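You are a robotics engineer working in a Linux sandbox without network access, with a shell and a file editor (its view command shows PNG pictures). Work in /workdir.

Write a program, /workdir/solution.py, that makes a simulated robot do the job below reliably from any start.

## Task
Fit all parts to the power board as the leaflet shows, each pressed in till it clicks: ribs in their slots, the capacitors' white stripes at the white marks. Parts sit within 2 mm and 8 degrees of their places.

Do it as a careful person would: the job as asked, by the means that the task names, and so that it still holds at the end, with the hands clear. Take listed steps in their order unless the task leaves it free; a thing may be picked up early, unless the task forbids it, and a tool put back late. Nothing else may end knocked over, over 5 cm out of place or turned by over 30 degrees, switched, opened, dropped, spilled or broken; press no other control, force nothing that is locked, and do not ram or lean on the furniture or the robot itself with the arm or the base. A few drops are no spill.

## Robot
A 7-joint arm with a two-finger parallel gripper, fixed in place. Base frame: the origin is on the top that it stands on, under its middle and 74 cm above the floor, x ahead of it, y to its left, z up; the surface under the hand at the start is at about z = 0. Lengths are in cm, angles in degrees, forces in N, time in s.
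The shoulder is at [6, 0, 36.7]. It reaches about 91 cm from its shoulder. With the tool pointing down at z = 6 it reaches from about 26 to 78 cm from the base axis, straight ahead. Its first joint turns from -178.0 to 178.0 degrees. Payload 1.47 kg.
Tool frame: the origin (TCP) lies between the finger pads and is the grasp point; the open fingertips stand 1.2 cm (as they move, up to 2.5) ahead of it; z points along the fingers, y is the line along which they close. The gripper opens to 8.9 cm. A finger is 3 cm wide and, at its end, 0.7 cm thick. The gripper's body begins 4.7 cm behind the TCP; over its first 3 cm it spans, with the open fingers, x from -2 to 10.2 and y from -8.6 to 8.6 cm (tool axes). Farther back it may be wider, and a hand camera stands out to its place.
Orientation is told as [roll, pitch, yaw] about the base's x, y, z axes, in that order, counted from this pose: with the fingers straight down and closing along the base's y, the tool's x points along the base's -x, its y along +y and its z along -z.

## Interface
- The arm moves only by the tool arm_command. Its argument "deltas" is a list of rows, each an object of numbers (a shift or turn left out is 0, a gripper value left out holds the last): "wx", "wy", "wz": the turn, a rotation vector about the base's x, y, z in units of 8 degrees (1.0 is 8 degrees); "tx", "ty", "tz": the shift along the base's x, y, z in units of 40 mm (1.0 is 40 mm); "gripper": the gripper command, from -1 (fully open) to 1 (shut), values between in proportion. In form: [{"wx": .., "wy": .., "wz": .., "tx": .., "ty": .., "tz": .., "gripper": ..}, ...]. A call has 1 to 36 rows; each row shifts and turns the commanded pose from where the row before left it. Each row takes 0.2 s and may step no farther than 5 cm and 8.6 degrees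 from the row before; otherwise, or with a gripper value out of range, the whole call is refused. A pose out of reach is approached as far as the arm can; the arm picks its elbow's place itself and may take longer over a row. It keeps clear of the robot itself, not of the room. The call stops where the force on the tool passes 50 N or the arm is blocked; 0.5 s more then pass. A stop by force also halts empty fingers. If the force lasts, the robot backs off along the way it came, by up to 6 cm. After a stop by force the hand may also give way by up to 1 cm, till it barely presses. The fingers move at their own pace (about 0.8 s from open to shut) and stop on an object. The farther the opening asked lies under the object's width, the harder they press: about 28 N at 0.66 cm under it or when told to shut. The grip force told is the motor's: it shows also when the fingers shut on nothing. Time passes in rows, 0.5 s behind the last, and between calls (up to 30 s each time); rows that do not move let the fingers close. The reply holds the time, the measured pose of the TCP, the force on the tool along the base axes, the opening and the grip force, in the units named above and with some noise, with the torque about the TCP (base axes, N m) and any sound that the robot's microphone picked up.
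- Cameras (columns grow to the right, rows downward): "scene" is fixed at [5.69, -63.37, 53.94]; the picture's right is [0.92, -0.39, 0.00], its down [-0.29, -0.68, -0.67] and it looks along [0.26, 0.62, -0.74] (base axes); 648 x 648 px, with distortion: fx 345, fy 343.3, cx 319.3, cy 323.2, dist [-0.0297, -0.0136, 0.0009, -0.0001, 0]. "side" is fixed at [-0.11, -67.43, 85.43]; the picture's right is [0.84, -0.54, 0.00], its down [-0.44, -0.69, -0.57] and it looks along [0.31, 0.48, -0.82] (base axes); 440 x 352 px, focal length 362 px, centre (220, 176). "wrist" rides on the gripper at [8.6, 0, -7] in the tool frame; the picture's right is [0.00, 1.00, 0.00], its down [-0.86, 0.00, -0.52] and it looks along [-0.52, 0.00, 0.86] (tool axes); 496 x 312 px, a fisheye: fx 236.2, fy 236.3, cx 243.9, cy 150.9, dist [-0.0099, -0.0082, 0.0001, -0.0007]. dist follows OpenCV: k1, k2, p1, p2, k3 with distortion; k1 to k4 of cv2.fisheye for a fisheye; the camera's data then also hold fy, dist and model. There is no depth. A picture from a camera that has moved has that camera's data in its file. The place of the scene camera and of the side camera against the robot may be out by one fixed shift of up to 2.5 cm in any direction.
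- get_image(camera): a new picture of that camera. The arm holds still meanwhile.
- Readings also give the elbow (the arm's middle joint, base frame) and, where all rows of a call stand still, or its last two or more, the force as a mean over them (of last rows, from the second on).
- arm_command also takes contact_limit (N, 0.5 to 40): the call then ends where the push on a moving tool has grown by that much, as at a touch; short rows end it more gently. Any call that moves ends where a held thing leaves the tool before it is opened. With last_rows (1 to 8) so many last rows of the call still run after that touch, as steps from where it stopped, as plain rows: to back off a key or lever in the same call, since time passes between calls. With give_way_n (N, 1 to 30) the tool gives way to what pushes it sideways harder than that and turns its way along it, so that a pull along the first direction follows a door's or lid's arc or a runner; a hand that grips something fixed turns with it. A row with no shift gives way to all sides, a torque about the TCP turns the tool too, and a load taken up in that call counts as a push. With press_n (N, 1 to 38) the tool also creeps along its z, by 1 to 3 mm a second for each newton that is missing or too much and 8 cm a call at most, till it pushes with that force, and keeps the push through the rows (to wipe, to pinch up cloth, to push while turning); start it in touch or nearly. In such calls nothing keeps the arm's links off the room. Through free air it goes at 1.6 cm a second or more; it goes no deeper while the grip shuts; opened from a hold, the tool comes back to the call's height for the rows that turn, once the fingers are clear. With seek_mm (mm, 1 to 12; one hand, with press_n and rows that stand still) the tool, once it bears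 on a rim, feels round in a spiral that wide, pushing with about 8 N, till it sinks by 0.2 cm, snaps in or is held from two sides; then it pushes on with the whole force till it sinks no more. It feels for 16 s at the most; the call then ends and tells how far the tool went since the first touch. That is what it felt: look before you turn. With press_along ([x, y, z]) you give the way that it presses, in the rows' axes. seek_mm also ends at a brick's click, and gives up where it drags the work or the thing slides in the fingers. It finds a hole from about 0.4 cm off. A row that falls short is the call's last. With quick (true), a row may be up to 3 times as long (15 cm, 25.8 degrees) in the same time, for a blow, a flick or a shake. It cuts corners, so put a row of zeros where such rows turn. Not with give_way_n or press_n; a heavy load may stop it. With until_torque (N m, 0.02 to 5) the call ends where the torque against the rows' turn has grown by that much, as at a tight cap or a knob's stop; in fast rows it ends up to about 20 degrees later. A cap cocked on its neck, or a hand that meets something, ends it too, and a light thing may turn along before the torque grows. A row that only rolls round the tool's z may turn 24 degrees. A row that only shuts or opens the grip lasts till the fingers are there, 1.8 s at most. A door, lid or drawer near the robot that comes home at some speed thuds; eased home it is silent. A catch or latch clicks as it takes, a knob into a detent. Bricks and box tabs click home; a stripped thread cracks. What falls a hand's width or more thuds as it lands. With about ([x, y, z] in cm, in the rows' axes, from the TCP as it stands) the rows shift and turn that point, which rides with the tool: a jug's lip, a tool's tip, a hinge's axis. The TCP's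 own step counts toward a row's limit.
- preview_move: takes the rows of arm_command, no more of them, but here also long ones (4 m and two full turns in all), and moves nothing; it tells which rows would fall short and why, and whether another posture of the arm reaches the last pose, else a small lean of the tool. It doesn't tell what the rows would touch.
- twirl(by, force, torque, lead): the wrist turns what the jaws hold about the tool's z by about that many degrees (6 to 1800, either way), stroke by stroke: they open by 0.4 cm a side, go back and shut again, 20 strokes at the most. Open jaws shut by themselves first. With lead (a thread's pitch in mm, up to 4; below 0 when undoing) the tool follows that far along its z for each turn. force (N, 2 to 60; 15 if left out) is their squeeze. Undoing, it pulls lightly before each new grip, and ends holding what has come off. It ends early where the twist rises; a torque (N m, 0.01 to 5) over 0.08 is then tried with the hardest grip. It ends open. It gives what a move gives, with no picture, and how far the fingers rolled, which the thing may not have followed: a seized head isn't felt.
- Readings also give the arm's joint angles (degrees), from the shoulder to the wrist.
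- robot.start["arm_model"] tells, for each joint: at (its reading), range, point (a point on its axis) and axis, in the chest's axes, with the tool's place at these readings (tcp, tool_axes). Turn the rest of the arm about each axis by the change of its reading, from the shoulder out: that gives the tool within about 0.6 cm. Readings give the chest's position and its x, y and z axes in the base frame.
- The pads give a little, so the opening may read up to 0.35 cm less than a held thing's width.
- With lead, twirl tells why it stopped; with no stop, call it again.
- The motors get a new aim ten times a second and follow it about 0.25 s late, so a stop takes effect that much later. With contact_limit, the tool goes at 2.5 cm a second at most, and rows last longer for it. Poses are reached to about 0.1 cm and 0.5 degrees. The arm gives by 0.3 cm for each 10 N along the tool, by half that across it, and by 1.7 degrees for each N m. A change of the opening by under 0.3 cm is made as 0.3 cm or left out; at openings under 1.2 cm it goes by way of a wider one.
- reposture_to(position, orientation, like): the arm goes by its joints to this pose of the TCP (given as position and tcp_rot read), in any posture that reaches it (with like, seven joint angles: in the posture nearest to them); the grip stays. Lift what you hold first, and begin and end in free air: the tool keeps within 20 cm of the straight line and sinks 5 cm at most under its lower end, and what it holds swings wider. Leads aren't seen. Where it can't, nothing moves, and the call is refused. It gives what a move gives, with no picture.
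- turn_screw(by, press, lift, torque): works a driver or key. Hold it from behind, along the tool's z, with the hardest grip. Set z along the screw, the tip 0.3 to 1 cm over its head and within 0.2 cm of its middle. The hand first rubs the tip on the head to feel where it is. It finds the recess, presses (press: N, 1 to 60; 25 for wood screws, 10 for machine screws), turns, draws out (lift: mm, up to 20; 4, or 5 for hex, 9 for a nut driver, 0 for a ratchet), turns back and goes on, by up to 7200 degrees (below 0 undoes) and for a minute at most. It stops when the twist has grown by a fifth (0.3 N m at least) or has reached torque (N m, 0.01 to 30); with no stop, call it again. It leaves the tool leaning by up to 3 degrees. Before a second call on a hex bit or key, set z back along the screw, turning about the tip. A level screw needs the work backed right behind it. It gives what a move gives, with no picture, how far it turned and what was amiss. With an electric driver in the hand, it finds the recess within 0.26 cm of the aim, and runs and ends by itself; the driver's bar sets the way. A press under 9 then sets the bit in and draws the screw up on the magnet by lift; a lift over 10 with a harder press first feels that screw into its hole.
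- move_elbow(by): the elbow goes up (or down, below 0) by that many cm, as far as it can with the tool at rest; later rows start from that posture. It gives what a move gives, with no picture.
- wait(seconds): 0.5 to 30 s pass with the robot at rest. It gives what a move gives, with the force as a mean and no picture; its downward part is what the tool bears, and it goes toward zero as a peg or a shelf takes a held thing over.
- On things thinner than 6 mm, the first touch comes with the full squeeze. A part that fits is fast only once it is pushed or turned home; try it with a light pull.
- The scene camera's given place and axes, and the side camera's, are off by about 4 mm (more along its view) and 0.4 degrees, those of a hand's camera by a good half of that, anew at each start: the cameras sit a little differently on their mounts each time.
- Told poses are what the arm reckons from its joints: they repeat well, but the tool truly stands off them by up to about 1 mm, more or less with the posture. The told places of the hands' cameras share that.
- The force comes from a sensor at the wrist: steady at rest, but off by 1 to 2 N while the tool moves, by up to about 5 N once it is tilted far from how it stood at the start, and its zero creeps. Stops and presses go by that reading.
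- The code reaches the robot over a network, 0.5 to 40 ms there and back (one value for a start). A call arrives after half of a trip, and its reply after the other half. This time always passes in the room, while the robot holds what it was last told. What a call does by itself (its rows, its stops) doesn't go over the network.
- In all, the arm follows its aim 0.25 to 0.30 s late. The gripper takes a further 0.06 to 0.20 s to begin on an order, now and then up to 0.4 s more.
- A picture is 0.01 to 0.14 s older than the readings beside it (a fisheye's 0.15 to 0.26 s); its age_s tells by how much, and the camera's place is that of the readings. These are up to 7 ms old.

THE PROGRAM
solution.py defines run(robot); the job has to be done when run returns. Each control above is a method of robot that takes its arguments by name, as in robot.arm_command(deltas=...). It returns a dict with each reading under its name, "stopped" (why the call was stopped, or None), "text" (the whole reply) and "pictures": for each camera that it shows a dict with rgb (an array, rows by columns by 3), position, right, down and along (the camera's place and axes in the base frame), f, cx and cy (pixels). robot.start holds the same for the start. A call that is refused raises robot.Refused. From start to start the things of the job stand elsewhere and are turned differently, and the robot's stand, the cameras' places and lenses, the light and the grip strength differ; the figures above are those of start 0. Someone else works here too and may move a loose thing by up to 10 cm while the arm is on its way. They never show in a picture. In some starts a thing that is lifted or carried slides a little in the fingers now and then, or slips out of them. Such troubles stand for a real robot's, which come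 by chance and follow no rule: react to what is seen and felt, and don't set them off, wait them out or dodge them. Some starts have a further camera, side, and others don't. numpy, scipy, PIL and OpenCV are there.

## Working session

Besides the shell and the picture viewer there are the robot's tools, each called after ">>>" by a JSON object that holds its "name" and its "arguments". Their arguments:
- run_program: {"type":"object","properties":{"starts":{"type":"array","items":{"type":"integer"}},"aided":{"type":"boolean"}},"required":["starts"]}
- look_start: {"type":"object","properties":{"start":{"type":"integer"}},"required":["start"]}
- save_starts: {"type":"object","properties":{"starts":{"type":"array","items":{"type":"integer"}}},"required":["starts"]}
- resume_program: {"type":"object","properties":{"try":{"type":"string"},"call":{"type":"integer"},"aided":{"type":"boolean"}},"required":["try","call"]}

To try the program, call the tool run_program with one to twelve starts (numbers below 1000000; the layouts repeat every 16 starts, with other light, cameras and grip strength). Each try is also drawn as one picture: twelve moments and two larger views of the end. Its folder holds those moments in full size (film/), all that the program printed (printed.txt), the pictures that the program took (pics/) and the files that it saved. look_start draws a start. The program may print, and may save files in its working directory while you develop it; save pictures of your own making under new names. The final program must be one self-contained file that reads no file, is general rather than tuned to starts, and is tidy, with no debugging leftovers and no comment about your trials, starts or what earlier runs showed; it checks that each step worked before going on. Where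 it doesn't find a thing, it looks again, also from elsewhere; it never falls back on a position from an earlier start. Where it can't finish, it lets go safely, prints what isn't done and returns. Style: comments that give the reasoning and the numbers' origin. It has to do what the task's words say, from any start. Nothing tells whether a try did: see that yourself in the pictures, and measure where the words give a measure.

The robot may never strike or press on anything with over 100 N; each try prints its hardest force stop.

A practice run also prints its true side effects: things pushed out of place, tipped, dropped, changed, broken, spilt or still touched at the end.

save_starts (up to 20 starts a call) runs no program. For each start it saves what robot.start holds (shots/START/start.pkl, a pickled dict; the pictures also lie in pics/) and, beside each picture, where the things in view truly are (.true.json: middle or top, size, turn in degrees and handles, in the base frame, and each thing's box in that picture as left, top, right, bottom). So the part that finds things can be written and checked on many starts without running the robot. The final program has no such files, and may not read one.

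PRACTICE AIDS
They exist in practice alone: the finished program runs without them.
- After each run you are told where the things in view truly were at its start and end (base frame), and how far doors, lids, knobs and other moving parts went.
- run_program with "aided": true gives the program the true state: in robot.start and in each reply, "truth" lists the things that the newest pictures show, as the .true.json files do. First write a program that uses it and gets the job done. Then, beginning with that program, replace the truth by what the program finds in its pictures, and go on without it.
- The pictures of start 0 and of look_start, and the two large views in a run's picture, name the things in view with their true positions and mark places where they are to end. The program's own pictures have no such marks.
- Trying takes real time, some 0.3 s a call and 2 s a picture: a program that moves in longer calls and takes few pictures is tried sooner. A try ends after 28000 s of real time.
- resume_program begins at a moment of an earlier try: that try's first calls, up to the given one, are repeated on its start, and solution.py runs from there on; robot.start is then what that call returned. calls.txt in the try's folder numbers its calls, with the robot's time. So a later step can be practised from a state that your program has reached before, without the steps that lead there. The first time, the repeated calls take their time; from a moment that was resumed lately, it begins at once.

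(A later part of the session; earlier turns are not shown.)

```bash
cd /workdir/dev; tail -15 /tmp/t70.out; pgrep -af t70; cat t73.py; cat lg.py; cat xlog.py
```

```text
from lg import *
# colours on the board: masks in close views
ims=[]
for run,ns in (('016_start31',(137,138,139)),('016_start21',(-1,-2,-3)),('016_start27',(-1,-2,-3))):
    for n in ns:
        n%=len(L(run)); v=view(run,n); b=bench(run,n); im=blur(v.image,.7); whole=Patch(v); m=Model(b.solids()); d,f=whole.render(m,np.eye(4)); o=v.image.clip(0,255).astype(np.uint8)
        per=v.focal[0]/max(whole.origin[2],12)
        ex=grow(hue_mask(m.colours,'black')[f]&(f>=0),1+.25*per); o[hue_mask(im,'black')&~ex&v.open_sight()]=(255,0,255)
        ims.append(o[:250,60:430,::-1])
M(ims,3,1.2)
from t_util import *
from fake import Fake
KN={k.name:k for k in KINDS}
_c={}
def L(run):
    if run not in _c: _c[run]=pickle.load(open('/workdir/runs/%s/log.pkl'%run,'rb'))
    return _c[run]
def view(run,n,mount=None):
    tag,p,reply,truth,st=L(run)[n]; p=dict(p); p['rgb']=cv2.imdecode(p['rgb'],1)
    v=View(p,st['mount'] if mount is None else mount,st['gain']); w=reply['gripper_width']
    v.hand=moved(finger_solids(w,w)+bulk_solids(w)[:5],st['tool']); v.tag,v.truth,v.st,v.reply,v.n=tag,truth,st,reply,n
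    return v
_r=None
def bench(run,n):
    st=L(run)[n][4]; r=Fake(0,st['joints']); a=Arm(r); e=Eye(a); b=Bench(a,e); e.gain,e.mount=st['gain'],st['mount']
    a.tool=a.aim=st['tool']; a.width=L(run)[n][2]['gripper_width']
    b.places={f:st['places'][f.name] for f in(BOARD,RING_BLOCK,CARD_BLOCK) if f.name in st['places']}
    b.leaflets=[Solid(T,s.half,s.colour) for T,s in zip(st['leaflets'],LEAFLET*2)]; b.wall=[Solid(st['wall'],(110,4,45),WHITE)] if len(st['wall']) else []
    for name,T,sure,so in st['parts']:
        p=Part(KN[name],T,sure); p.socket=None if so is None else BOARD.sockets[so]; b.parts.append(p)
    for h,pl,s,real in st['blobs']:
        x=Blob(h,pl,s); x.real=real; b.blobs.append(x)
    t=[np.pad(x,(len(PLAN)-len(x))//2) for x in pickle.load(open('/workdir/runs/%s/table.pkl'%run,'rb'))]
    b.bare,b.table=t[:2]; b.clutter=t[2] if len(t)>2 else np.zeros(PLAN.shape[:2])
    return b
def near(v,kind,T):
    c=[t for t in v.truth if t['name']==kind.name]
    return min(c,key=lambda t:np.linalg.norm(T[:3,3]-t['centre'])) if c else None
def mid(kind,T): return carry(T,(0,.1*(kind.rib is not None),0))
def trueT(v,kind,T):
    "T with the true centre (and true yaw if upright)"
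    t=near(v,kind,T); R=T[:3,:3]
    if t['tilt']<=1:
        y=t['yaw']
        if kind.twofold and abs((heading(T[:3,0])-y+180)%360-180)>90: y+=180
        R=turn(Z,y)
    return pose(np.array(t['centre'])-R@(0,.1*(kind.rib is not None),0),R)
def crop(v,c,r=60,sc=3):
    u,w=v.project(c).astype(int); im=cv2.copyMakeBorder(v.image.clip(0,255).astype(np.uint8),r,r,r,r,0)[max(w,0):max(w,0)+2*r,max(u,0):max(u,0)+2*r,::-1]
    return cv2.resize(im,None,fx=sc,fy=sc,interpolation=cv2.INTER_CUBIC)
def M(ims,cols=2,sc=1): mont(ims,'/workdir/v/m.png',cols,sc)
import pickle, time, traceback, sys, builtins
np.set_printoptions(suppress=True,precision=2,linewidth=250)
LOG=[]; ST={'reply':{},'job':None,'truth':[],'t0':time.time(),'f':None}
def desc(T): return '%s%s'%(np.round(T[:3,3],2),np.round(Rotation.from_matrix(T[:3,:3]).as_euler('xyz',degrees=True),1))
def say(*a): builtins.print('%4.0f'%ST['reply'].get('time_s',0),*a,file=ST['f'],flush=True)
def print(*a): say('!!',*a); ST['bad']=ST.get('bad',0)+1
_note=Arm.note
def note(self,reply):
    ST['reply']={k:v for k,v in reply.items() if k not in('pictures','truth')}; _note(self,reply)
    h=[l for l in reply['text'].splitlines() if l.startswith('heard')]
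    if h and ST['f']: say('   ',h[0])
    if ST['f'] and reply['stopped'] and 'force on the tool has grown' not in reply['stopped'] and not any(w in reply['stopped'] for w in ('sank','felt','spiral','changed by as much')): say('   STOP',reply['stopped'][:110],'/'.join(f.name for f in traceback.extract_stack()[-9:-1] if f.name!='g'))
Arm.note=note
def state():
    j=ST['job']; b=j.bench; h=j.hand
    return dict(places={f.name:T for f,T in b.places.items()},parts=[(p.kind.name,p.T.copy(),p.sure,p.socket and BOARD.sockets.index(p.socket)) for p in b.parts],
      blobs=[(x.hue,x.place,x.strength,x.real) for x in b.blobs],held=h.part and h.part.kind.name,hold=h.hold,mount=b.eye.mount,gain=b.eye.gain,leaflets=[s.T for s in b.leaflets],wall=b.wall and b.wall[0].T,tool=j.arm.tool,joints=j.arm.joints)
def _logged(self):
    o=self.arm.robot.get_image(camera="wrist"); p=o["pictures"]["wrist"]; ST['truth']=o.get('truth',[])
    names=[f.name for f in traceback.extract_stack()[-8:-1] if f.name!='g']
    q=dict(p); q['rgb']=cv2.imencode('.png',p['rgb'])[1]
    LOG.append(('/'.join(names),q,ST['reply'],ST['truth'],state()))
    view=View(p,self.mount,self.gain); w=self.arm.width
    view.hand=moved(finger_solids(w,w)+bulk_solids(w)[:5],self.arm.tool); view.n=len(LOG)-1
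    return view
Eye.snap=_logged
def terr(kind,T,axes=np.eye(3)):
    c=[t for t in ST['truth'] if t['name']==kind.name]
    if not c: return ''
    tr=min(c,key=lambda t:np.linalg.norm(T[:3,3]-t['centre'])); mid=carry(T,(0,.1*(kind.rib is not None),0))
    ya=(heading(T[:3,0])-tr['yaw']+180)%360-180
    if kind.twofold: ya=(ya+90)%180-90
    return 'ERR%s tilt %.0f/%d yaw %.0f'%((mid-tr['centre'])@axes,lean(T[:3,2]),tr['tilt'],ya)
def wrap(cls,name,before=None,after=None):
    f=getattr(cls,name)
    def g(self,*a,**k):
        s=before(self,*a,**k) if before else None
        r=f(self,*a,**k)
        if after: after(self,r,s,*a,**k)
        return r
    setattr(cls,name,g)
REF=False
def intool(h,first=False):
    c=[t for t in ST['truth'] if t['name']==h.part.kind.name]
    if not c: return ''
    T=h.arm.tool@h.hold; tr=min(c,key=lambda t:np.linalg.norm(T[:3,3]-t['centre'])); p=carry(inverse(h.arm.tool),tr['centre'])
    if first: ST['p0']=p
    d=p-ST['p0']
    return 'SLID%s'%d if np.linalg.norm(d)>.3 else ''
def dm(m):
    t0,t1=m.part.T@m.G,m.goal.T@m.G
    return '%s at %s cost %.1f w %.1f mg %.2f lean %.0f->%.0f %s %s'%(m.part.kind.name,m.part.T[:3,3].round(0),m.cost,m.width,m.margin,lean(-t0[:3,2]),lean(-t1[:3,2]),m.goal.fixture.name[-10:] if m.goal.fixture else 'table%s'%m.goal.T[:2,3].round(0),'FINAL' if m.goal.final else 'up' if m.goal.T[2,2]>.9 else 'lying')
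wrap(Hand,'grasp',lambda s,m:say('TAKE',dm(m)),lambda s,r,b,m:(REF and s.eye.snap(),say('  took w %.2f grip %.0f'%(s.arm.width,s.arm.grip))))
wrap(Hand,'last_look',None,lambda s,r,b,p:say('  hover #%d moved %s'%(len(LOG)-1,r),terr(p.kind,shifted(p.T,r))))
wrap(Hand,'shove',lambda s,a,b:say('SHOVE',desc(a),b[:3,3]),lambda s,r,_,a,b:say('  shoved to',s.arm.tool[:3,3]))
def _ch(s,r,b,v):
    f,t,aside=r
    say('  hold #%d sh %.2f e %.2f aside %.2f tip %.0f gain %.2f d %s'%(v.n,f.share,f.edges,aside,apart(t.T,s.arm.tool@b)[1],t.left/max(f.left,1e-6),(offset(s.hold,b)*[1,1,1,57,57,57])[[0,2,4]]),terr(s.part.kind,s.arm.tool@s.hold),'SLID' if s.doubt else '')
wrap(Hand,'check_hold',lambda s,v:s.hold,_ch)
def _cs(s,r,b,v,g): say('  socket d %s e %.2f'%(r[0][:2,3]-g.T[:2,3],r[1].edges))
wrap(Hand,'check_socket',None,_cs)
def off():
    h=ST['job'].hand; a=h.arm
    return 'f %s off %s'%((a.force-a.zero).round(0),(a.tool@h.hold)[:3,3]-ST['T'][:3,3] if h.part else a.tool[:3,3])
def _ap(s,r,b,g): ST['T']=r; say('  touch',off(),'' if 'force on' in (s.arm.stopped or '') else (s.arm.stopped or 'no stop')[:60])
wrap(Hand,'approach',None,_ap)
def _pr(s,r,b,force,**k):
    if force>1: say('  seek %d'%k['seek_mm'] if k else '  press',off(),(r or 'None')[17:45])
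wrap(Arm,'press',None,_pr)
_fo=Arm.follow
def follow(self,*a,**k):
    r=_fo(self,*a,**k)
    if ST.get('bear') is not None: ST['bear'].append((self.force-self.zero,self.tool))
    return r
Arm.follow=follow
def _b0(s,*a): ST['bear']=[]; return s.tool
def _b1(s,r,b,force,low):
    tr,ST['bear']=ST['bear'],None
    say('  bear','' if ST['job'].hand.part else 'TIP',' '.join('%.0f@%.2f'%(f[2],T[2,3]-low) for f,T in tr),'side N %.0f drift %.2f rot %.1f'%(max(np.hypot(*f[:2]) for f,T in tr),max(across(T[:3,3],b[:3,3]) for f,T in tr),max(apart(T,b)[1] for f,T in tr)))
wrap(Arm,'bear_down',_b0,_b1)
wrap(Hand,'let_go',lambda s:s.part and say('  let go at',(s.arm.tool@s.hold)[:3,3],'f',s.arm.force.round(0)))
def _ex(s,r,b,place,rad):
    say('EXAMINE',np.round(place),'#%d-%d'%(b,len(LOG)-1),' | '.join('%s%s %s'%(p.kind.name[:5],'' if p.sure else '?',terr(p.kind,p.T)) for p in s.loose() if across(p.T[:3,3],place)<3),[(x.hue[:3],round(float(x.strength),2)) for x in s.blobs if x.real and across(x.place,place)<8])
wrap(Bench,'examine',lambda s,p,r:len(LOG),_ex)
wrap(Bench,'read_stripe',None,lambda s,r,b,p:say('  stripe #%d turned %.1f'%(len(LOG)-1,apart(r,p.T)[1]),terr(p.kind,r)))
def _sv(s,r,b): say('SURVEY #%d'%len(LOG),'mount',desc(s.eye.mount),[desc(T) for T in s.places.values()],'leaf',[desc(x.T) for x in s.leaflets[1::2]],[p.kind.name[:3]+'?'*(not p.sure) for p in s.loose()],'real %.0f'%(time.time()-ST['t0']))
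wrap(Bench,'survey',None,_sv); wrap(Bench,'search',None,_sv)
wrap(Hand,'press_home',None,lambda s,r,b,p:say('  press_home',p.kind.name,r))
def _in(s,r,b):
    for p in s.bench.parts:
        if p.socket: say('FINAL',p.kind.name,terr(p.kind,s.bench.places[BOARD]@p.socket.seat))
wrap(Job,'inspect',None,_in)
def _fill(s,r,b,*a):
    if len(LOG)>800 or ST['reply']['time_s']>3600: raise RuntimeError('too long')
wrap(Job,'examine',None,_fill)
wrap(Job,'fill',lambda s,so:say('SOCKET',BOARD.sockets.index(so),so.kind.name,'real %.0f'%(time.time()-ST['t0'])))
_init=Job.__init__
def init(s,robot): _init(s,robot); ST['job']=s
Job.__init__=init
_run=run
def run(robot):
    ST['f']=open('log.txt','w'); ST['t0']=time.time()
    try: _run(robot)
    except BaseException: say(traceback.format_exc()[-1500:]); builtins.print('CRASH')
    finally:
        j=ST['job']
        m='END fitted %d troubles %d sim %.0f real %.0f'%(sum(bool(p.socket) for p in j.bench.parts),ST.get('bad',0)-1,ST['reply']['time_s'],time.time()-ST['t0']); say(m); builtins.print(m)
        pickle.dump(LOG,open('log.pkl','wb')); pickle.dump((j.bench.bare,j.bench.table,j.bench.clutter),open('table.pkl','wb'))
```

```bash
cd /workdir/dev; cat src/30_arm.py
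```

```text
# ------------------------------------------------------------------------------ arm

WIDEST = 8.88
CAMERA = pose((8.6, 0, -7), np.array([[0, 1, 0], [-0.8568, 0, -0.5156], [-0.5156, 0, 0.8568]]).T)


def tip_reach(opening):
    """How far the fingertips stand ahead of the TCP: they swing on links (from pictures)."""
    return np.interp(opening, (0, 1.3, 2.2, 3.1, 4.4, 6.7, WIDEST), (2.43, 2.53, 2.53, 2.48, 2.37, 1.96, 1.23))


def finger_solids(inner, outer):
    """The space that the fingers sweep between two openings, in the tool frame."""
    tip = max(tip_reach(inner), tip_reach(outer))
    return [box(1.5, (s * inner / 2, s * (outer / 2 + thick)), (tip - back, tip - front), BLACK)
            for s in (-1, 1) for thick, front, back in ((0.68, 0, 1.7), (1.3, 1.7, 4.2))]


def bulk_solids(opening):
    """The four links and the body's front; then body, wrist and camera (from the scene camera)."""
    links = [box(1.6, (s * opening / 2, s * (opening / 2 + out)), z, BLACK)
             for s in (-1, 1) for out, z in ((2.6, (-3.4, -1.5)), (4.2, (-7.5, -3.4)))]
    return [*links, box(2.5, 5.5, (-8, -4.7), WHITE), box(3.7, 5.2, (-18, -8), WHITE), box(3.7, 3.7, (-26, -18), WHITE),
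            box((-5.4, -2.5), 1.7, (-12.5, -8), BLACK), box((3.7, 8), 1, (-13, -8.5), BLACK),
            box(1.6, 1.6, (-2.6, 0.3), BLACK).placed(CAMERA)]


def carry_all(poses, points):
    """Points (n x 3) under each of many poses (m x 4 x 4)."""
    return points @ np.swapaxes(poses[:, :3, :3], 1, 2) + poses[:, None, :3, 3]


@functools.lru_cache(maxsize=None)
def hand_points(inner, outer):
    return skin(finger_solids(inner, outer), 0.6), skin(bulk_solids(outer), 2.0)


class Room:
    """A map of the height of everything: of solids, and of ground that is a coarser such map.
    What is clear of it can also go straight up."""

    CELL, SPAN = 0.15, 105

    def __init__(self, solids, ground=np.zeros((1, 1))):
        size = round(2 * self.SPAN / self.CELL)
        self.maps = {0: cv2.resize(np.float32(ground), (size, size), interpolation=cv2.INTER_NEAREST)}
        for solid in solids:
            i, j = self.cells(carry(solid.T, CORNERS * solid.half))
            window = np.s_[i.min():i.max() + 1, j.min():j.max() + 1]
            x, y = (np.mgrid[window] + 0.5) * self.CELL - self.SPAN
            drop, _ = solid.hit((x, y, 200.0), np.float32(-Z).reshape(3, 1, 1))
            np.maximum(self.maps[0][window], 200 - drop, out=self.maps[0][window])

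    def cells(self, points):
        return [np.clip(((points[..., k] + self.SPAN) / self.CELL).astype(int), 0, len(self.maps[0]) - 1)
                for k in (0, 1)]

    def height(self, points, within=0.0):
        """The greatest height within that distance of each point."""
        n = int(round(within / self.CELL))
        if n not in self.maps:
            self.maps[n] = cv2.dilate(self.maps[0], np.ones((2 * n + 1, 2 * n + 1), np.uint8))
        return self.maps[n][tuple(self.cells(points))]

    def clear(self, poses, points, beside, below):
        placed = carry_all(poses, points)
        return np.all(placed[..., 2] >= self.height(placed, beside) + below, 1)

    def takes_hand(self, tools, inner, outer, margin):
        """Which tool poses keep the fingers a margin off everything, and the rest further."""
        fingers, bulk = hand_points(round(inner, 1), round(outer, 1))
        ok = self.clear(tools, fingers, margin, max(0.17, 0.7 * margin))
        ok[ok] = self.clear(tools[ok], bulk, 0.45 + margin, 0.35 + margin)
        return ok

    def takes_arm(self, joints):
        """joints: the places of the seven joints, for many postures. A link's radius is 5.5."""
        share = np.linspace(0, 1, 6)[:, None, None, None]
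        ends = joints[:, [3, 4, 6]]
        along = ends[:, :2] * share + ends[:, 1:] * (1 - share)
        return np.all(along[..., 2] >= self.height(along, 5.5) + 6.5, (0, 2))


def turns(axis, degrees):
    return Rotation.from_rotvec(np.radians(degrees)[..., None] * axis).as_matrix()


class Chain:
    """The arm's kinematics. Stretched upright, its joints turn about z, y, z, y, z, y, z."""

    def __init__(self, start):
        model, chest = start["arm_model"], pose(start["chest position"], np.array(start["chest axes"]).T)
        self.zero = np.array(model["at"])
        self.points = carry(chest, model["point"])
        self.axes = unit(np.array(model["axis"]) @ chest[:3, :3].T)
        self.tool = chest @ pose(model["tcp"], Rotation.from_matrix(np.array(model["tool_axes"]).T).as_matrix())
        tools, joints = self.forward(np.zeros((1, 7)))
        self.upright, (self.shoulder, elbow, wrist) = tools[0], joints[0, [1, 3, 4]]
        self.upper, self.fore, self.hand = elbow - self.shoulder, wrist - elbow, tools[0, :3, 3] - wrist
        # Ten degrees inside the ranges; further where the arm would be straight or fold on itself.
        self.low, self.high = np.array(model["range"]).T + [[10], [-10]]
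        self.low[3], self.high[3], self.low[4], self.high[4] = 32, 153, -140, 140

    def forward(self, postures):
        """The tool's pose and the joints' places for each posture."""
        T, joints = np.tile(np.eye(4), (len(postures), 1, 1)), []
        for point, axis, angle in zip(self.points, self.axes, (postures - self.zero).T):
            joints.append(carry_all(T, point[None])[:, 0])
            T[:, :3, :3] = T[:, :3, :3] @ turns(axis, angle)
            T[:, :3, 3] = joints[-1] - T[:, :3, :3] @ point
        return T @ self.tool, np.stack(joints, 1)

    def postures(self, tool, step=4.0):
        """All postures that reach a pose, for the last joint taken in steps.

        That joint fixes the wrist's place, whose distance fixes the elbow's bend; the
        forearm must then be square to the sixth axis, which leaves two solutions.
        """
        q7 = np.tile(np.arange(self.low[6], self.high[6], step), 2)
        R6 = tool[:3, :3] @ self.upright[:3, :3].T @ turns(Z, -q7)
        span = tool[:3, 3] - R6 @ self.hand - self.shoulder
        a, b = np.linalg.norm(self.upper), np.linalg.norm(self.fore)
        bend = (np.sum(span ** 2, 1) - a * a - b * b) / (2 * a * b)
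        q4 = np.degrees(np.arccos(np.clip(bend, -1, 1))) + heading(self.upper[::-2]) - heading(self.fore[::-2])
        local = turns(Y, -q4) @ self.upper + self.fore
        span6 = np.einsum("nji,nj->ni", R6, span)
        ratio = local[:, 2] / np.hypot(span6[:, 0], span6[:, 2])
        branch = np.repeat([1, -1], len(q7) // 2)
        q6 = np.degrees(branch * np.arccos(np.clip(ratio, -1, 1)) - np.arctan2(span6[:, 0], span6[:, 2]))
        R5 = R6 @ turns(Y, -q6)
        span5 = np.einsum("nji,nj->ni", R5, span)
        q5 = heading(local.T) - heading(span5.T)
        R3 = R5 @ turns(Z, -q5) @ turns(Y, -q4)
        q1, q3 = np.degrees(np.arctan2(R3[:, 1, 2], R3[:, 0, 2])), np.degrees(np.arctan2(R3[:, 2, 1], -R3[:, 2, 0]))
        q2, mirrored = lean(R3[:, :, 2]), np.abs(q3) > 90
        q = np.stack([q1 + 180 * mirrored, np.where(mirrored, -q2, q2), q3 + 180 * mirrored, q4, q5, q6, q7], 1)
        q = (q + 180) % 360 - 180
        return q[(np.abs(bend) < 1) & (np.abs(ratio) < 1) & np.all((q >= self.low) & (q <= self.high), 1)]

    def best(self, tool, room, near=None, step=4.0):
        """The easiest posture for a pose and its cost, or (None, inf)."""
        q = self.postures(tool, step)
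        if not len(q):
            return None, np.inf
        joints = self.forward(q)[1]
        cost = np.where(room.takes_arm(joints), np.sum((q[:, [2, 4]] / [90, 90]) ** 2, 1), np.inf)
        cost += 3 * (room.height(joints[:, 3], 11) > joints[:, 3, 2])       # the elbow needs room to move, too
        cost += np.sum(((q[:, [3, 5, 6]] - [95, 45, 0]) / [60, 100, 165]) ** 4, 1)
        # Keep the elbow from behind the base, and leave it some bend in hand to lift the tool.
        cost += np.maximum(-25 - q[:, 1], 0) / 15 + np.maximum(np.abs(q[:, 3] - 93) - 53, 0) / 7
        if near is not None:
            cost += np.abs(q - near).max(1) / 100
        return q[cost.argmin()] if np.isfinite(cost.min()) else None, cost.min()


def line(A, B, pace=4.5, swing=8.0):
    """Poses from after A to B, a row apart."""
    distance, angle = apart(B, A)
    n = max(1, int(np.ceil(max(distance / pace, angle / swing))))
    return np.array([nudged(A, offset(B, A) * k / n) for k in range(1, n + 1)])


class Arm:
    """Moves the hand. aim: the commanded pose. load: points of what it holds (tool frame).
    clicks: how many the microphone has heard. zero: what the force sensor reads in free air."""

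    def __init__(self, robot):
        self.robot, self.chain = robot, Chain(robot.start)
        self.opening, self.load, self.clicks, self.dice = WIDEST, None, 0, np.random.default_rng(0)
        self.note(robot.start)
        self.aim, self.zero = self.tool, self.force

    def note(self, reply):
        turned = Rotation.from_euler("xyz", reply["tcp_rot"], degrees=True).as_matrix()
        self.tool, self.joints = pose(reply["position"], turned @ DOWN), np.array(reply["joint angles"])
        self.width, self.grip = reply["gripper_width"], reply["grip_force"]
        self.force = np.array(reply.get("mean force", reply["contact_force"]))
        self.clicks += any(row.startswith("heard") and ("snap" in row or "click" in row)
                           for row in reply["text"].splitlines())
        self.stopped = reply["stopped"]

    def follow(self, poses, rest=0, **options):
        """Go through poses a row each, then rest for some rows; tells why it was stopped."""
        grip = float(np.clip(1 - 2 * self.opening / WIDEST, -1, 1))
        steps = [offset(B, A) / np.repeat([4, np.radians(8)], 3) for A, B in zip([self.aim, *poses], poses)]
        rows = [dict(zip(("tx", "ty", "tz", "wx", "wy", "wz"), map(float, step)), gripper=grip) for step in steps]
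        rows += [{"gripper": grip}] * rest
        for first in range(0, len(rows), 36):
            self.note(self.robot.arm_command(deltas=rows[first:first + 36], **options))
            if self.stopped:
                break
        self.aim = self.tool if self.stopped or "press_n" in options else [self.aim, *poses][-1]
        return self.stopped

    def glide(self, target, pace=4.5, **options):
        return self.follow(line(self.aim, target, pace), **options)

    def settle(self, target):
        """Correct what is off by more than the arm's own steps allow (0.12 cm, 0.5 degrees)."""
        for _ in range(3):
            error = offset(self.tool, target)
            off = np.abs(error) > np.repeat([0.085, np.radians(0.45)], 3)
            if not off.any():
                break
            self.aim = nudged(target, np.where(off, error, offset(self.aim, target)))
            self.must(self.glide(target, rest=1))

    def set_opening(self, opening):
        self.opening = min(opening, WIDEST)
        self.follow([], rest=1)

    def press(self, force, **options):
        """Push down gently, giving way sideways so that a part can follow its socket."""
        force = float(np.clip(self.zero[2] + force, 1, 38))
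        return self.follow([], rest=6, press_n=force, press_along=[0, 0, -1], give_way_n=1, **options)

    def bear_down(self, force, lowest):
        """Push straight down till a click, or up to a force, or till the tool is as low as that.

        The arm gives by 1 cm for 13 N and creeps outward by half as much, which would tip a
        part over. So it goes in steps that allow for this, each making good the last one's
        drift and yielding by 1 cm for 30 N from the side.
        """
        start, clicks = self.tool, self.clicks
        down = -Z - 0.5 * unit((start[:3, 3] - self.chain.shoulder) * [1, 1, 0])
        for _ in range(20):
            felt = self.force - self.zero
            if self.clicks > clicks or felt[2] > force or self.tool[2, 3] < lowest:
                break
            step = offset(start, self.tool) * [0.7, 0.7, 0, 0.7, 0.7, 0.7]
            step[:3] += felt * [0.7, 0.7, 0] / 30 + down * np.clip((force - felt[2]) / 25, 0.15, 0.4)
            if self.follow([nudged(self.aim, step)], rest=2):
                break
        self.glide(self.tool, pace=1.0, rest=1)

    @staticmethod
    def must(stopped):
        if stopped:
            raise Trouble(stopped)

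    def free(self, tools, room, margin):
        widths = (self.width, self.width) if self.load is not None else sorted((self.width, self.opening))
        ok = room.takes_hand(tools, *widths, margin)
        return ok.all() and (self.load is None or room.clear(tools, self.load, margin, margin).all())

    def climb(self, tool, posture, room):
        """The way up from a pose: (clearance of hand and load, pose, posture) every 2 cm.
        Where the arm would fold or stretch too far it also leads outward or inward."""
        points = np.vstack([*hand_points(2.0, 2.0)] + ([] if self.load is None else [self.load]))
        way = [(carry(tool, points)[:, 2].min(), tool, posture)]
        while way[-1][0] < 30:
            clearance, tool, posture = way[-1]
            easier = unit((tool[:3, 3] - self.chain.shoulder) * [1, 1, 0]) * np.sign(posture[3] - 90)
            for aside in (0, 1, 2.5, 4):
                higher = shifted(tool, 2 * Z + aside * easier)
                reached = self.nearest(higher, posture, 35)
                if reached is not None and (not aside or self.free(line(tool, higher, 1.0), room, 0.15)):
                    way.append((clearance + 2, higher, reached))
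                    break
            else:
                break
        return way

    def travel(self, target, room, lifts=2):
        """Go to a pose: up, across as low as is safe (what slips out falls less far), down."""
        goal, _ = self.chain.best(target, room, self.joints, step=1.0)
        if goal is None:
            raise Trouble("out of reach")
        ways = self.climb(self.aim, self.joints, room), self.climb(target, goal, room)
        for height in (1.5, 3.5, 6.5, 9.5, 14, 20, 30):
            up, down = (way[:1 + sum(step[0] < height for step in way)] for way in ways)
            (_, start, first), (_, end, last) = up[-1], down[-1]
            lift, sink = [step[1] for step in up[1:]], [step[1] for step in down[-2::-1]]
            straight = self.nearest(end, first, 45)
            if straight is not None and np.abs(straight - last).max() < 25:
                if self.free(line(start, end, 1.0, 2.0), room, 1.0):
                    # The arm follows late, so it waits a row at each corner.
                    return self.must(self.follow(lift + lift[-1:] + [*line(start, end), end] + sink, rest=1))
            route = self.route(first, last, room, tries=0 if height < 6 else 30 if height < 30 else 150)
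            if route:
                if lift or self.load is None and abs(self.width - self.opening) > 0.3:
                    self.must(self.follow(lift, rest=1))
                for posture in route:
                    self.swing(posture)
                return self.must(self.follow([*line(self.aim, end)] + sink, rest=1))
        if not lifts or ways[0][-1][0] >= 30:
            raise Trouble("no free way")
        # Near the ends of its joints the robot may still find a way up that climb doesn't.
        self.glide(shifted(self.tool, 4 * Z), pace=1.0, rest=1)
        self.aim = self.tool
        return self.travel(target, room, lifts - 1)

    def nearest(self, tool, posture, within):
        """The posture that rows would lead to from a given one, if one is within so many degrees."""
        q = self.chain.postures(tool, step=1.0)
        change = np.linalg.norm(q - posture, axis=1)
        return q[change.argmin()] if len(q) and change.min() < within else None

    def sweep(self, first, last):
        return self.chain.forward(np.linspace(first, last, int(np.abs(last - first).max() / 2) + 2))

    def passes(self, first, last, room):
        tools, joints = self.sweep(first, last)
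        return room.takes_arm(joints).all() and self.free(tools, room, 1.2)

    def route(self, first, last, room, tries):
        """Postures to pass on a free way. Where the tool would dip or swing wide on the direct
        one, some are tried at random beside it, the nearest first."""
        if self.passes(first, last, room):
            return [last]
        if not (self.passes(first, first, room) and self.passes(last, last, room)):
            return None
        for spread in np.linspace(5, 25, 150)[:tries]:
            shares = np.sort(self.dice.uniform(0.1, 0.9, (1 + (spread > 12), 1)), 0)
            aside = spread * self.dice.normal(size=7) * [0.5, 1, 0.5, 1, 0.5, 1, 0.3]
            stops = [first, *np.clip(first + shares * (last - first) + aside, self.chain.low, self.chain.high), last]
            if all(self.passes(a, b, room) for a, b in zip(stops, stops[1:])):
                return stops[1:]
        return None

    def swing(self, posture, depth=0):
        """Go by the joints; in halves where the robot would find the tool's way too curved."""
        tools, _ = self.sweep(self.joints, posture)
        places = tools[:, :3, 3]
        astray = np.linalg.norm(places - np.linspace(places[0], places[-1], len(places)), axis=1).max()
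        if depth >= 3 or astray < 15 and places[:, 2].min() > min(places[0, 2], places[-1, 2]) - 3:
            angles = Rotation.from_matrix(tools[-1, :3, :3] @ DOWN).as_euler("xyz", degrees=True)
            try:
                self.note(self.robot.reposture_to(position=places[-1].tolist(), orientation=angles.tolist(),
                                                  like=posture.tolist()))
                self.aim = self.tool if self.stopped else tools[-1]
                return self.must(self.stopped)
            except self.robot.Refused as refusal:
                if depth >= 3:
                    raise Trouble(str(refusal)) from refusal
        self.swing((self.joints + posture) / 2, depth + 1)
        return self.swing(posture, depth + 1)
```

```bash
cd /workdir/dev; cat src/20_vision.py; cat /tmp/t70.out | tail
```

```text
# --------------------------------------------------------------------------- vision

def blur(image, sigma):
    return cv2.GaussianBlur(image, (0, 0), sigma)


def slopes_of(image):
    return [cv2.Sobel(image, -1, *order, ksize=1, scale=0.5) for order in ((1, 0), (0, 1))]


def grow(mask, pixels):
    size = 2 * int(round(pixels)) + 1
    return cv2.dilate(mask.astype(np.uint8), cv2.getStructuringElement(cv2.MORPH_ELLIPSE, (size, size))) > 0


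def fill(image, known, sigma):
    """The image carried on smoothly from its known pixels into the others."""
    known = known.astype(np.float32)
    total, weight = 1e-9 * TABLE.astype(np.float32), 1e-9
    for scale, share in ((1, 1), (3, 1e-2), (8, 1e-4)):
        total = total + share * blur(image * known[..., None], sigma * scale)
        weight = weight + share * blur(known, sigma * scale)[..., None]
    return total / weight


def hue_mask(image, hue):
    """The pixels that show a part's colour. The limits lie midway between its ratios of red
    and blue to green and those of the table (0.9, 1.12)."""
    r, g, b = np.moveaxis(image + 8, -1, 0)
    r, b = r / g, b / g
    if hue == "blue":
        return (b > 1.45) & (r < 1.0)
    if hue == "green":
        return (r < 0.7) & (b < 0.8)
    if hue == "copper":
        return (r > 1.2) & (b < 0.9)
    if hue == "yellow":
        return (r > 0.9) & (r <= 1.2) & (b < 0.7)
    if hue == "red":
        return (r > 1.35) & (b >= 0.9)
    return (r > 0.87) & (r < 1.15) & (b > 0.9) & (b < 1.25) & (g < np.where(b < 1.08 * r, 110, 62))


class View:
    """A picture with its camera. mount corrects the told place of the hand's camera."""

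    def __init__(self, picture, mount=np.eye(4), gain=1.0):
        axes = np.array([picture["right"], picture["down"], picture["along"]], float).T
        self.told = pose(picture["position"], Rotation.from_matrix(axes).as_matrix())
        self.T = self.told @ mount
        self.rgb = picture["rgb"]
        self.gain = gain
        self.focal = np.array([picture["f"], picture.get("fy", picture["f"])])
        self.centre = np.array([picture["cx"], picture["cy"]])
        self.fisheye = picture.get("model") == "fisheye"
        self.k = np.array(picture.get("dist", np.zeros(5)), float)
        self.hand = []      # the hand's solids, in the base frame

    @property
    def image(self):
        return self.rgb * np.float32(self.gain)

    def stretch(self, square):
        """The lens's radial distortion (its tangential terms stay under half a pixel)."""
        terms = self.k[:4] if self.fisheye else self.k[[0, 1, 4]]
        return np.polyval(np.r_[terms[::-1], 1], square)

    def project(self, points):
        p = (np.asarray(points) - self.T[:3, 3]) @ self.T[:3, :3]
        side = np.maximum(np.hypot(p[..., 0], p[..., 1]), 1e-9)
        angle = np.arctan2(side, p[..., 2])
        radius = np.minimum(angle, 1.5) if self.fisheye else np.tan(np.minimum(angle, 1.0))
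        return p[..., :2] * (radius * self.stretch(radius ** 2) / side)[..., None] * self.focal + self.centre

    def rays(self, u, v):
        """Unit rays through pixels, in the base frame."""
        x, y = (u - self.centre[0]) / self.focal[0], (v - self.centre[1]) / self.focal[1]
        seen = radius = np.maximum(np.hypot(x, y), 1e-9)
        for _ in range(3):
            radius = seen / self.stretch(radius ** 2)
        angle = radius if self.fisheye else np.arctan(radius)
        side = np.sin(angle) / seen
        return np.stack([x * side, y * side, np.cos(angle)], -1) @ self.T[:3, :3].T

    def inside(self, uv, border=2):
        """Whether pixels lie in the picture; the fisheye's goes black 1 radian off its axis."""
        height, width = self.rgb.shape[:2]
        ok = np.all((uv >= border) & (uv <= np.array([width, height]) - 1 - border), -1)
        off_axis = np.linalg.norm((uv - self.centre) / self.focal, axis=-1)
        return ok & (off_axis < (0.97 if self.fisheye else 1.3))

    def open_sight(self):
        """The pixels that show the room, well clear of the hand."""
        whole = Patch(self)
        return whole.valid & ~grow(np.isfinite(whole.depth_of(self.hand)), 8)

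    def sample(self, image, points, outside=np.nan):
        """An image's values where points appear in it."""
        uv = self.project(points)
        u, v = np.moveaxis(np.clip(uv + 0.5, 0, np.subtract(image.shape[::-1], 1)).astype(int), -1, 0)
        return np.where(self.inside(uv), image[v, u], outside)


class Patch:
    """A window of a view round some points, in cells of `step` pixels with `fine` rays a side."""

    def __init__(self, view, points=None, margin=0, step=1, fine=1):
        self.view, self.step, self.fine = view, step, fine
        size = np.array(view.rgb.shape[1::-1])
        uv = np.array([0 * size, size]) if points is None else view.project(points.reshape(-1, 3))
        self.low = np.clip(uv.min(0) - margin, 0, size - 4 * step).astype(int)
        cells = np.maximum((np.minimum(uv.max(0) + margin, size) - self.low) // step, 4).astype(int)
        (u0, v0), (u1, v1) = self.low, self.low + cells * step
        self.size = tuple(cells)
        self.image = self.shrink(view.rgb[v0:v1, u0:u1] * np.float32(view.gain))
        self.origin = view.T[:3, 3]
        grid = self.grid(1)
        self.valid = view.inside(np.stack(grid, -1))
        self.centre_rays = view.rays(*grid)
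        rays = view.rays(*self.grid(fine)) if fine > 1 else self.centre_rays
        self.rays = np.ascontiguousarray(np.moveaxis(rays, -1, 0), np.float32)

    def grid(self, fine):
        return np.meshgrid(*[low - 0.5 + (np.arange(n * fine) + 0.5) * self.step / fine
                             for low, n in zip(self.low, self.size)])

    def shrink(self, image):
        return cv2.resize(image, self.size, interpolation=cv2.INTER_AREA)

    def render(self, model, T):
        """The depth of the model along each ray, and the number of the face met (-1: none)."""
        back = inverse(T)
        origin = carry(back, self.origin)
        rays = np.tensordot(back[:3, :3].astype(np.float32), self.rays, 1)
        uv = (self.view.project(carry(T, model.corners)) - self.low + 0.5) * self.fine / self.step
        low, high = uv.min(1), uv.max(1)
        bulge = 1 + 0.1 * (high - low).max(1, keepdims=True)    # the lens bends long edges
        windows = np.maximum(np.hstack([low - bulge, high + bulge]), 0).astype(int)
        depth = np.full(rays.shape[1:], np.inf, np.float32)
        faces = np.full(rays.shape[1:], -1)
        for n, (solid, (u0, v0, u1, v1)) in enumerate(zip(model.solids, windows)):
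            so_far = depth[v0:v1, u0:u1]
            if so_far.size:
                t, face = solid.hit(origin, rays[:, v0:v1, u0:u1])
                nearer = t < so_far
                np.copyto(so_far, t, where=nearer)
                np.copyto(faces[v0:v1, u0:u1], model.faces[n][face], where=nearer)
        if model is CAPACITOR:
            side = faces == 0
            upward = T[2, :2] @ (origin[:2, None] + rays[:2, side] * depth[side]) / model.half[0]
            faces[side] = len(model.colours) - 1 - np.clip(upward * BANDS, 0, BANDS - 1).astype(int)
        return depth, faces

    def nearest(self, depth):
        """The least depth in each cell."""
        if self.fine == 1:
            return depth
        return cv2.erode(depth, np.ones((self.fine, self.fine), np.uint8), anchor=(0, 0))[::self.fine, ::self.fine]

    def depth_of(self, solids):
        if not solids:
            return np.full(self.valid.shape, np.inf, np.float32)
        return self.nearest(self.render(Model(solids), np.eye(4))[0])


class Match(Patch):
    """A patch made ready for laying a model over it near the pose T.

    others: solids that may hide it. slack: how far (cm) it may be from T.
    """

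    def __init__(self, view, model, T, others=(), step=1, fine=1, slack=0.3):
        self.range = np.linalg.norm(T[:3, 3] - view.T[:3, 3])
        self.cell = step * self.range / view.focal[0]       # cm to a cell, at the thing
        super().__init__(view, carry(T, model.corners), step * (4 + slack / self.cell), step, fine)
        self.model = model
        hand = self.depth_of(view.hand)         # the fingers may also be behind what they hold
        self.front = cv2.erode(np.minimum(self.depth_of(list(others)), hand), np.ones((3, 3), np.uint8))
        self.valid &= ~grow(hand < self.range - 4, 2 / step)
        # What lies behind the thing is guessed from round it, but never from its own colour.
        covered = np.isfinite(self.nearest(self.render(model, T)[0]))
        if isinstance(model, Kind):
            covered |= hue_mask(self.image, model.hue) & np.isinf(self.front)
        covered = grow(covered, max(1, 2 / step))
        self.behind = np.where(covered[..., None], fill(self.image, ~covered & self.valid, 1.5), self.image)
        # How many cells a ray's turn moves its picture, to the right and downward.
        r = self.centre_rays
        down, right = np.gradient(r, axis=0), np.gradient(r, axis=1)
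        self.per_turn = [n / np.sum(n * d, -1, keepdims=True)
                         for n, d in ((np.cross(down, r), right), (np.cross(right, r), down))]

    def paint(self, faces):
        """The picture that the model would give, each face as bright as it is seen to be."""
        nominal = self.model.colours
        colours = np.vstack([0.75 * nominal, np.zeros((1, 3), np.float32)])
        on = faces >= 0
        which = faces[on]
        rows, columns = np.nonzero(on)
        rows, columns = rows // self.fine, columns // self.fine
        seen = self.visible[rows, columns].astype(np.float32)
        count = np.bincount(which, seen, len(nominal))[:, None] + 0.5 * self.fine ** 2
        rest = self.behind * (1 - self.shrink(on.astype(np.float32)))[..., None]
        softness = 0.8 / self.step      # the lens's own blur is about 0.8 pixels
        for _ in range(2):
            left = (self.image - blur(self.shrink(colours[faces]) + rest, softness))[rows, columns]
            change = np.stack([np.bincount(which, left[:, c] * seen, len(nominal)) for c in range(3)], 1)
            wanted = colours[:-1] + change / count
            # Shade and sheen change a face's brightness and pale it, but leave its hue.
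            lit = nominal * np.clip(np.sum(wanted * nominal, 1) / np.sum(nominal ** 2, 1), 0.25, 1.5)[:, None]
            play = 3 + 0.16 * lit.mean(1, keepdims=True)
            colours[:-1] = np.clip(wanted, lit - play, lit + 1.3 * play)
        return blur(self.shrink(colours[faces]) + rest, softness)

    def compare(self, T, soften=0.0, edges_only=False):
        """Gauss-Newton terms (H, g) for nudging T, and the areas of misfit that Fit tells of."""
        depth, faces = self.render(self.model, T)
        depth = self.nearest(depth)
        on = np.isfinite(depth)
        reach = 2 * int(2.5 + 2 * soften) + 1
        depth = np.where(on, depth, cv2.erode(depth, np.ones((reach, reach), np.uint8)))
        self.visible = self.valid & (self.front > np.minimum(depth, 1e3) - 0.15) | self.valid & np.isinf(depth)
        painted = self.paint(faces)
        error = (self.image - painted) * self.visible[..., None]
        hidden = self.valid & ~self.visible
        bare = self.misfit(self.image - self.behind)
        left = np.where(hidden, bare, self.misfit(error))
        own = self.visible & np.isfinite(depth)         # the model's cells and a rim round them
        a, b = (np.array(slopes_of(blur(image, 0.6)))[:, own].ravel() for image in (painted, self.image))
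        areas = np.array([left.sum(), left[own].sum(), bare[own].sum(), on[own].sum(), a @ b, a @ a, b @ b]) * self.cell ** 2
        if soften:
            error, painted = blur(error, soften), blur(painted, soften)
        if edges_only:
            error = error - blur(error, 3 + 2 * soften)
        slopes = slopes_of(painted)
        use = own & (np.sum(slopes[0] ** 2 + slopes[1] ** 2, -1) > 4)
        error, far = error[use], depth[use][:, None]
        arm = self.origin + self.centre_rays[use] * far - T[:3, 3]
        flows = [np.hstack([d[use], np.cross(arm, d[use])]) / far for d in self.per_turn]
        weight = 1 - self.misfit(error)
        J = -sum(s[use][:, :, None] * f[:, None, :] for s, f in zip(slopes, flows)).reshape(-1, 6)
        # Neighbouring cells err alike, so each counts as if its noise were 60 levels.
        weighted = J.T * np.repeat(weight, error.shape[1]) / 60.0 ** 2
        return weighted @ J, weighted @ error.ravel(), areas

    def details(self, T, rim):
        """The fine detail of the model and of the picture, and the cells rim cm inside the model's outline."""
        self.compare(T)
        faces = self.render(self.model, T)[1]
        inner = self.visible & ~grow(self.shrink(np.float32(faces < 0)) > 0.5, rim / self.cell)
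        shades = self.model.colours * np.resize(np.float32([0.6, 0.6, 1]), len(self.model.colours))[:, None]
        images = [np.log(image + 20) for image in (blur(self.shrink(shades[faces]), 0.8), self.image)]
        return *[image - blur(image, 0.7 / self.cell) for image in images], inner

    def slid_into_place(self, T, within):
        """T shifted along the table, by up to so many cm, to where the details agree best.
        Rows of rims offer many false fits, which small steps never get out of."""
        model, picture, inner = self.details(T, 0.3)
        n = int(within / self.cell) + 1
        picture = np.pad(picture * self.visible[..., None], [(n, n), (n, n), (0, 0)])
        best = cv2.minMaxLoc(cv2.matchTemplate(picture, model * inner[..., None], cv2.TM_CCORR))[3]
        middle = np.array([axis[inner].mean() for axis in self.grid(1)]) if inner.any() else self.low
        rays = np.array([self.view.rays(*uv) for uv in (middle, middle + (np.array(best) - n) * self.step)])
        before, after = rays / rays[:, 2:] * (T[2, 3] + 2 - self.origin[2])
        return shifted(T, after - before)

    @staticmethod
    def misfit(error):
        """0 to 1 for each cell: half at an error of 30 levels."""
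        square = np.mean(error ** 2, -1)
        return square / (square + 30.0 ** 2)


class Outline(Match):
    """A match by the part's colour and by black alone. Shade and sheen can't mislead it,
    so it finds its way from further off."""

    def __init__(self, view, model, T, others, *sizes):
        super().__init__(view, model, T, others, *sizes)
        (u0, v0), (u1, v1) = self.low, self.low + np.multiply(self.size, self.step)
        self.image = self.shrink(self.marks(blur(view.image[v0:v1, u0:u1], 0.6)))
        known = Model(list(others))
        faces = self.render(known, np.eye(4))[1]
        explained = self.shrink(self.marks(known.colours)[faces] * (faces >= 0)[..., None])
        self.behind = self.image * (cv2.dilate(explained, np.ones((3, 3), np.uint8)) > 0)

    def marks(self, image):
        own, black = hue_mask(image, self.model.hue), hue_mask(image, "black")
        return np.float32(np.stack([70 * own, 30 * black], -1))

    def paint(self, faces):
        on = np.float32(faces >= 0)
        marks = self.shrink(self.marks(self.model.colours)[faces] * on[..., None])
        return blur(marks + self.behind * (1 - self.shrink(on))[..., None], 0.5)


class Fit:
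    """A pose with its information matrix. left: the area (square cm) that stays unexplained.
    area: how much of the model is in sight. share: its misfit, against the bare background's.
    edges: how well the model's edges and the picture's agree, as a correlation."""

    def __init__(self, T, H, areas):
        self.T, self.H, self.left, self.area = T, H, areas[0], areas[3]
        self.share = (areas[1] + 0.1) / (areas[2] + 0.1)
        self.edges = areas[4] / np.sqrt(areas[5] * areas[6] + 1)


def belief(sigmas, axes=np.eye(3)):
    """The information matrix of standard errors (3 in cm, 3 in degrees) along given axes."""
    both = np.kron(np.eye(2), axes)
    return both @ np.diag(1 / np.r_[sigmas[:3], np.radians(sigmas[3:])] ** 2) @ both.T


def align(matches, T, softens, prior=None, edges_only=False):
    """Nudge T till the model lies over the pictures; prior is (pose, information).

    Edges that don't match yet make the steps fall short, so steps that keep going the
    same way are lengthened.
    """
    boost, last = 1, None
    for soften in softens:
        terms = [m.compare(T, soften, edges_only) for m in matches]
        seen, g, areas = (sum(t) for t in zip(*terms))
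        H = belief([1, 1, 1, 30, 30, 30])
        if prior is not None:
            H, g = H + prior[1], g + prior[1] @ offset(prior[0], T)
        step = np.linalg.solve(H + seen, g)
        if last is not None:
            onward = (step @ seen @ last) / (last @ seen @ last + 1e-9)
            boost = min(2 * boost, 8) if onward > 0.6 else max(boost / 2, 1) if onward > 0 else 1
        last, step = step, np.linalg.solve(H + seen / boost, g)
        T = nudged(T, step / max(1, np.linalg.norm(step[:3]) / 0.8, np.linalg.norm(step[3:]) / 0.35))
    return Fit(T, seen, areas)
```

```bash
cd /workdir/dev; sleep 120; tail -12 /tmp/t70.out; pgrep -af t70 | wc -l; cat t70.py; ls /workdir/runs | tail -30
```

```text
16_start16 98 relay none ? 
16_start30 18 capacito BAD ? [ 0.05 -0.18  0.55] tilt 104/90 yaw -139
152 ok 150 ok but unsure 3 cpu 3.7
0
# recognition regression: python3 t70.py OUT run1 run2 ...
from lg import *
import lg,sys,re
from multiprocessing import Pool
cv2.setNumThreads(1)
def one(run):
    out=[]
    for line in open('/workdir/runs/%s/log.txt'%run):
        m=re.search(r'EXAMINE \[(.*?)\] #(\d+)-(\d+)',line)
        if not m: continue
        place=np.array(m[1].split(),float); a=int(m[2]); vs=[view(run,n) for n in range(a,a+3)]
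        tr=[t for t in vs[-1].truth if t['name'] in KN and across(t['centre'],place)<2.5]
        if not tr: continue
        t=min(tr,key=lambda t:across(t['centre'],place)); key=(t['name'],*t['centre'])
        if sum(o['key']==key for o in out)>=2 or t['tilt']<10 and t['name']=='capacitor': continue
        b=bench(run,a); b.parts=[p for p in b.parts if p.socket or across(p.T[:3,3],t['centre'])>2]; k=KN[t['name']]
        t0=time.process_time(); bl=[x for x in b.sightings(vs,place,9) if x.hue==k.hue and across(x.place,t['centre'])<2.5]
        p=b.make_out(bl[0],vs,[]) if bl else None; o=dict(run=run,n=a,key=key,t=t,res='none' if bl else 'noblob',sure=False,txt='')
        if p:
            b.parts.append(p); p.T=b.refit(p,vs,.3).T; e=mid(p.kind,p.T)-t['centre']; ya=(heading(p.T[:3,0])-t['yaw']+180)%360-180
            if k.twofold: ya=(ya+90)%180-90
            bad=p.kind is not k or np.linalg.norm(e)>.4 or abs(lean(p.T[:3,2])-t['tilt'])>12 or (abs(ya)>12 and abs(p.T[2,0])<.8 and k is not CAPACITOR)
            o.update(res='BAD' if bad else 'ok',sure=p.sure,txt='%s tilt %.0f/%d yaw %.0f'%(e.round(2),lean(p.T[:3,2]),t['tilt'],ya),T=p.T)
        o['cpu']=time.process_time()-t0; out.append(o)
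    lg._c.clear(); return out
if __name__=='__main__':
    R=sum(Pool(2).map(one,sys.argv[2:],1),[]); pickle.dump(R,open(sys.argv[1],'wb'))
    for o in R:
        if o['res']!='ok': print(o['run'][1:],o['n'],o['key'][0][:8],o['res'],'sure' if o['sure'] else '?',o['txt'])
    print(len(R),'ok',sum(o['res']=='ok' for o in R),'ok but unsure',sum(o['res']=='ok' and not o['sure'] for o in R),'cpu %.1f'%np.mean([o['cpu'] for o in R]))
010_start12
011_start1
011_start3
011_start6
011_start9
012_start1
012_start3
012_start6
012_start9
013_start1
013_start12
013_start6
014_start1
014_start12
014_start3
014_start6
015_start0
015_start10
015_start2
015_start3
015_start4
015_start5
015_start7
015_start8
016_start16
016_start21
016_start25
016_start27
016_start30
016_start31
```

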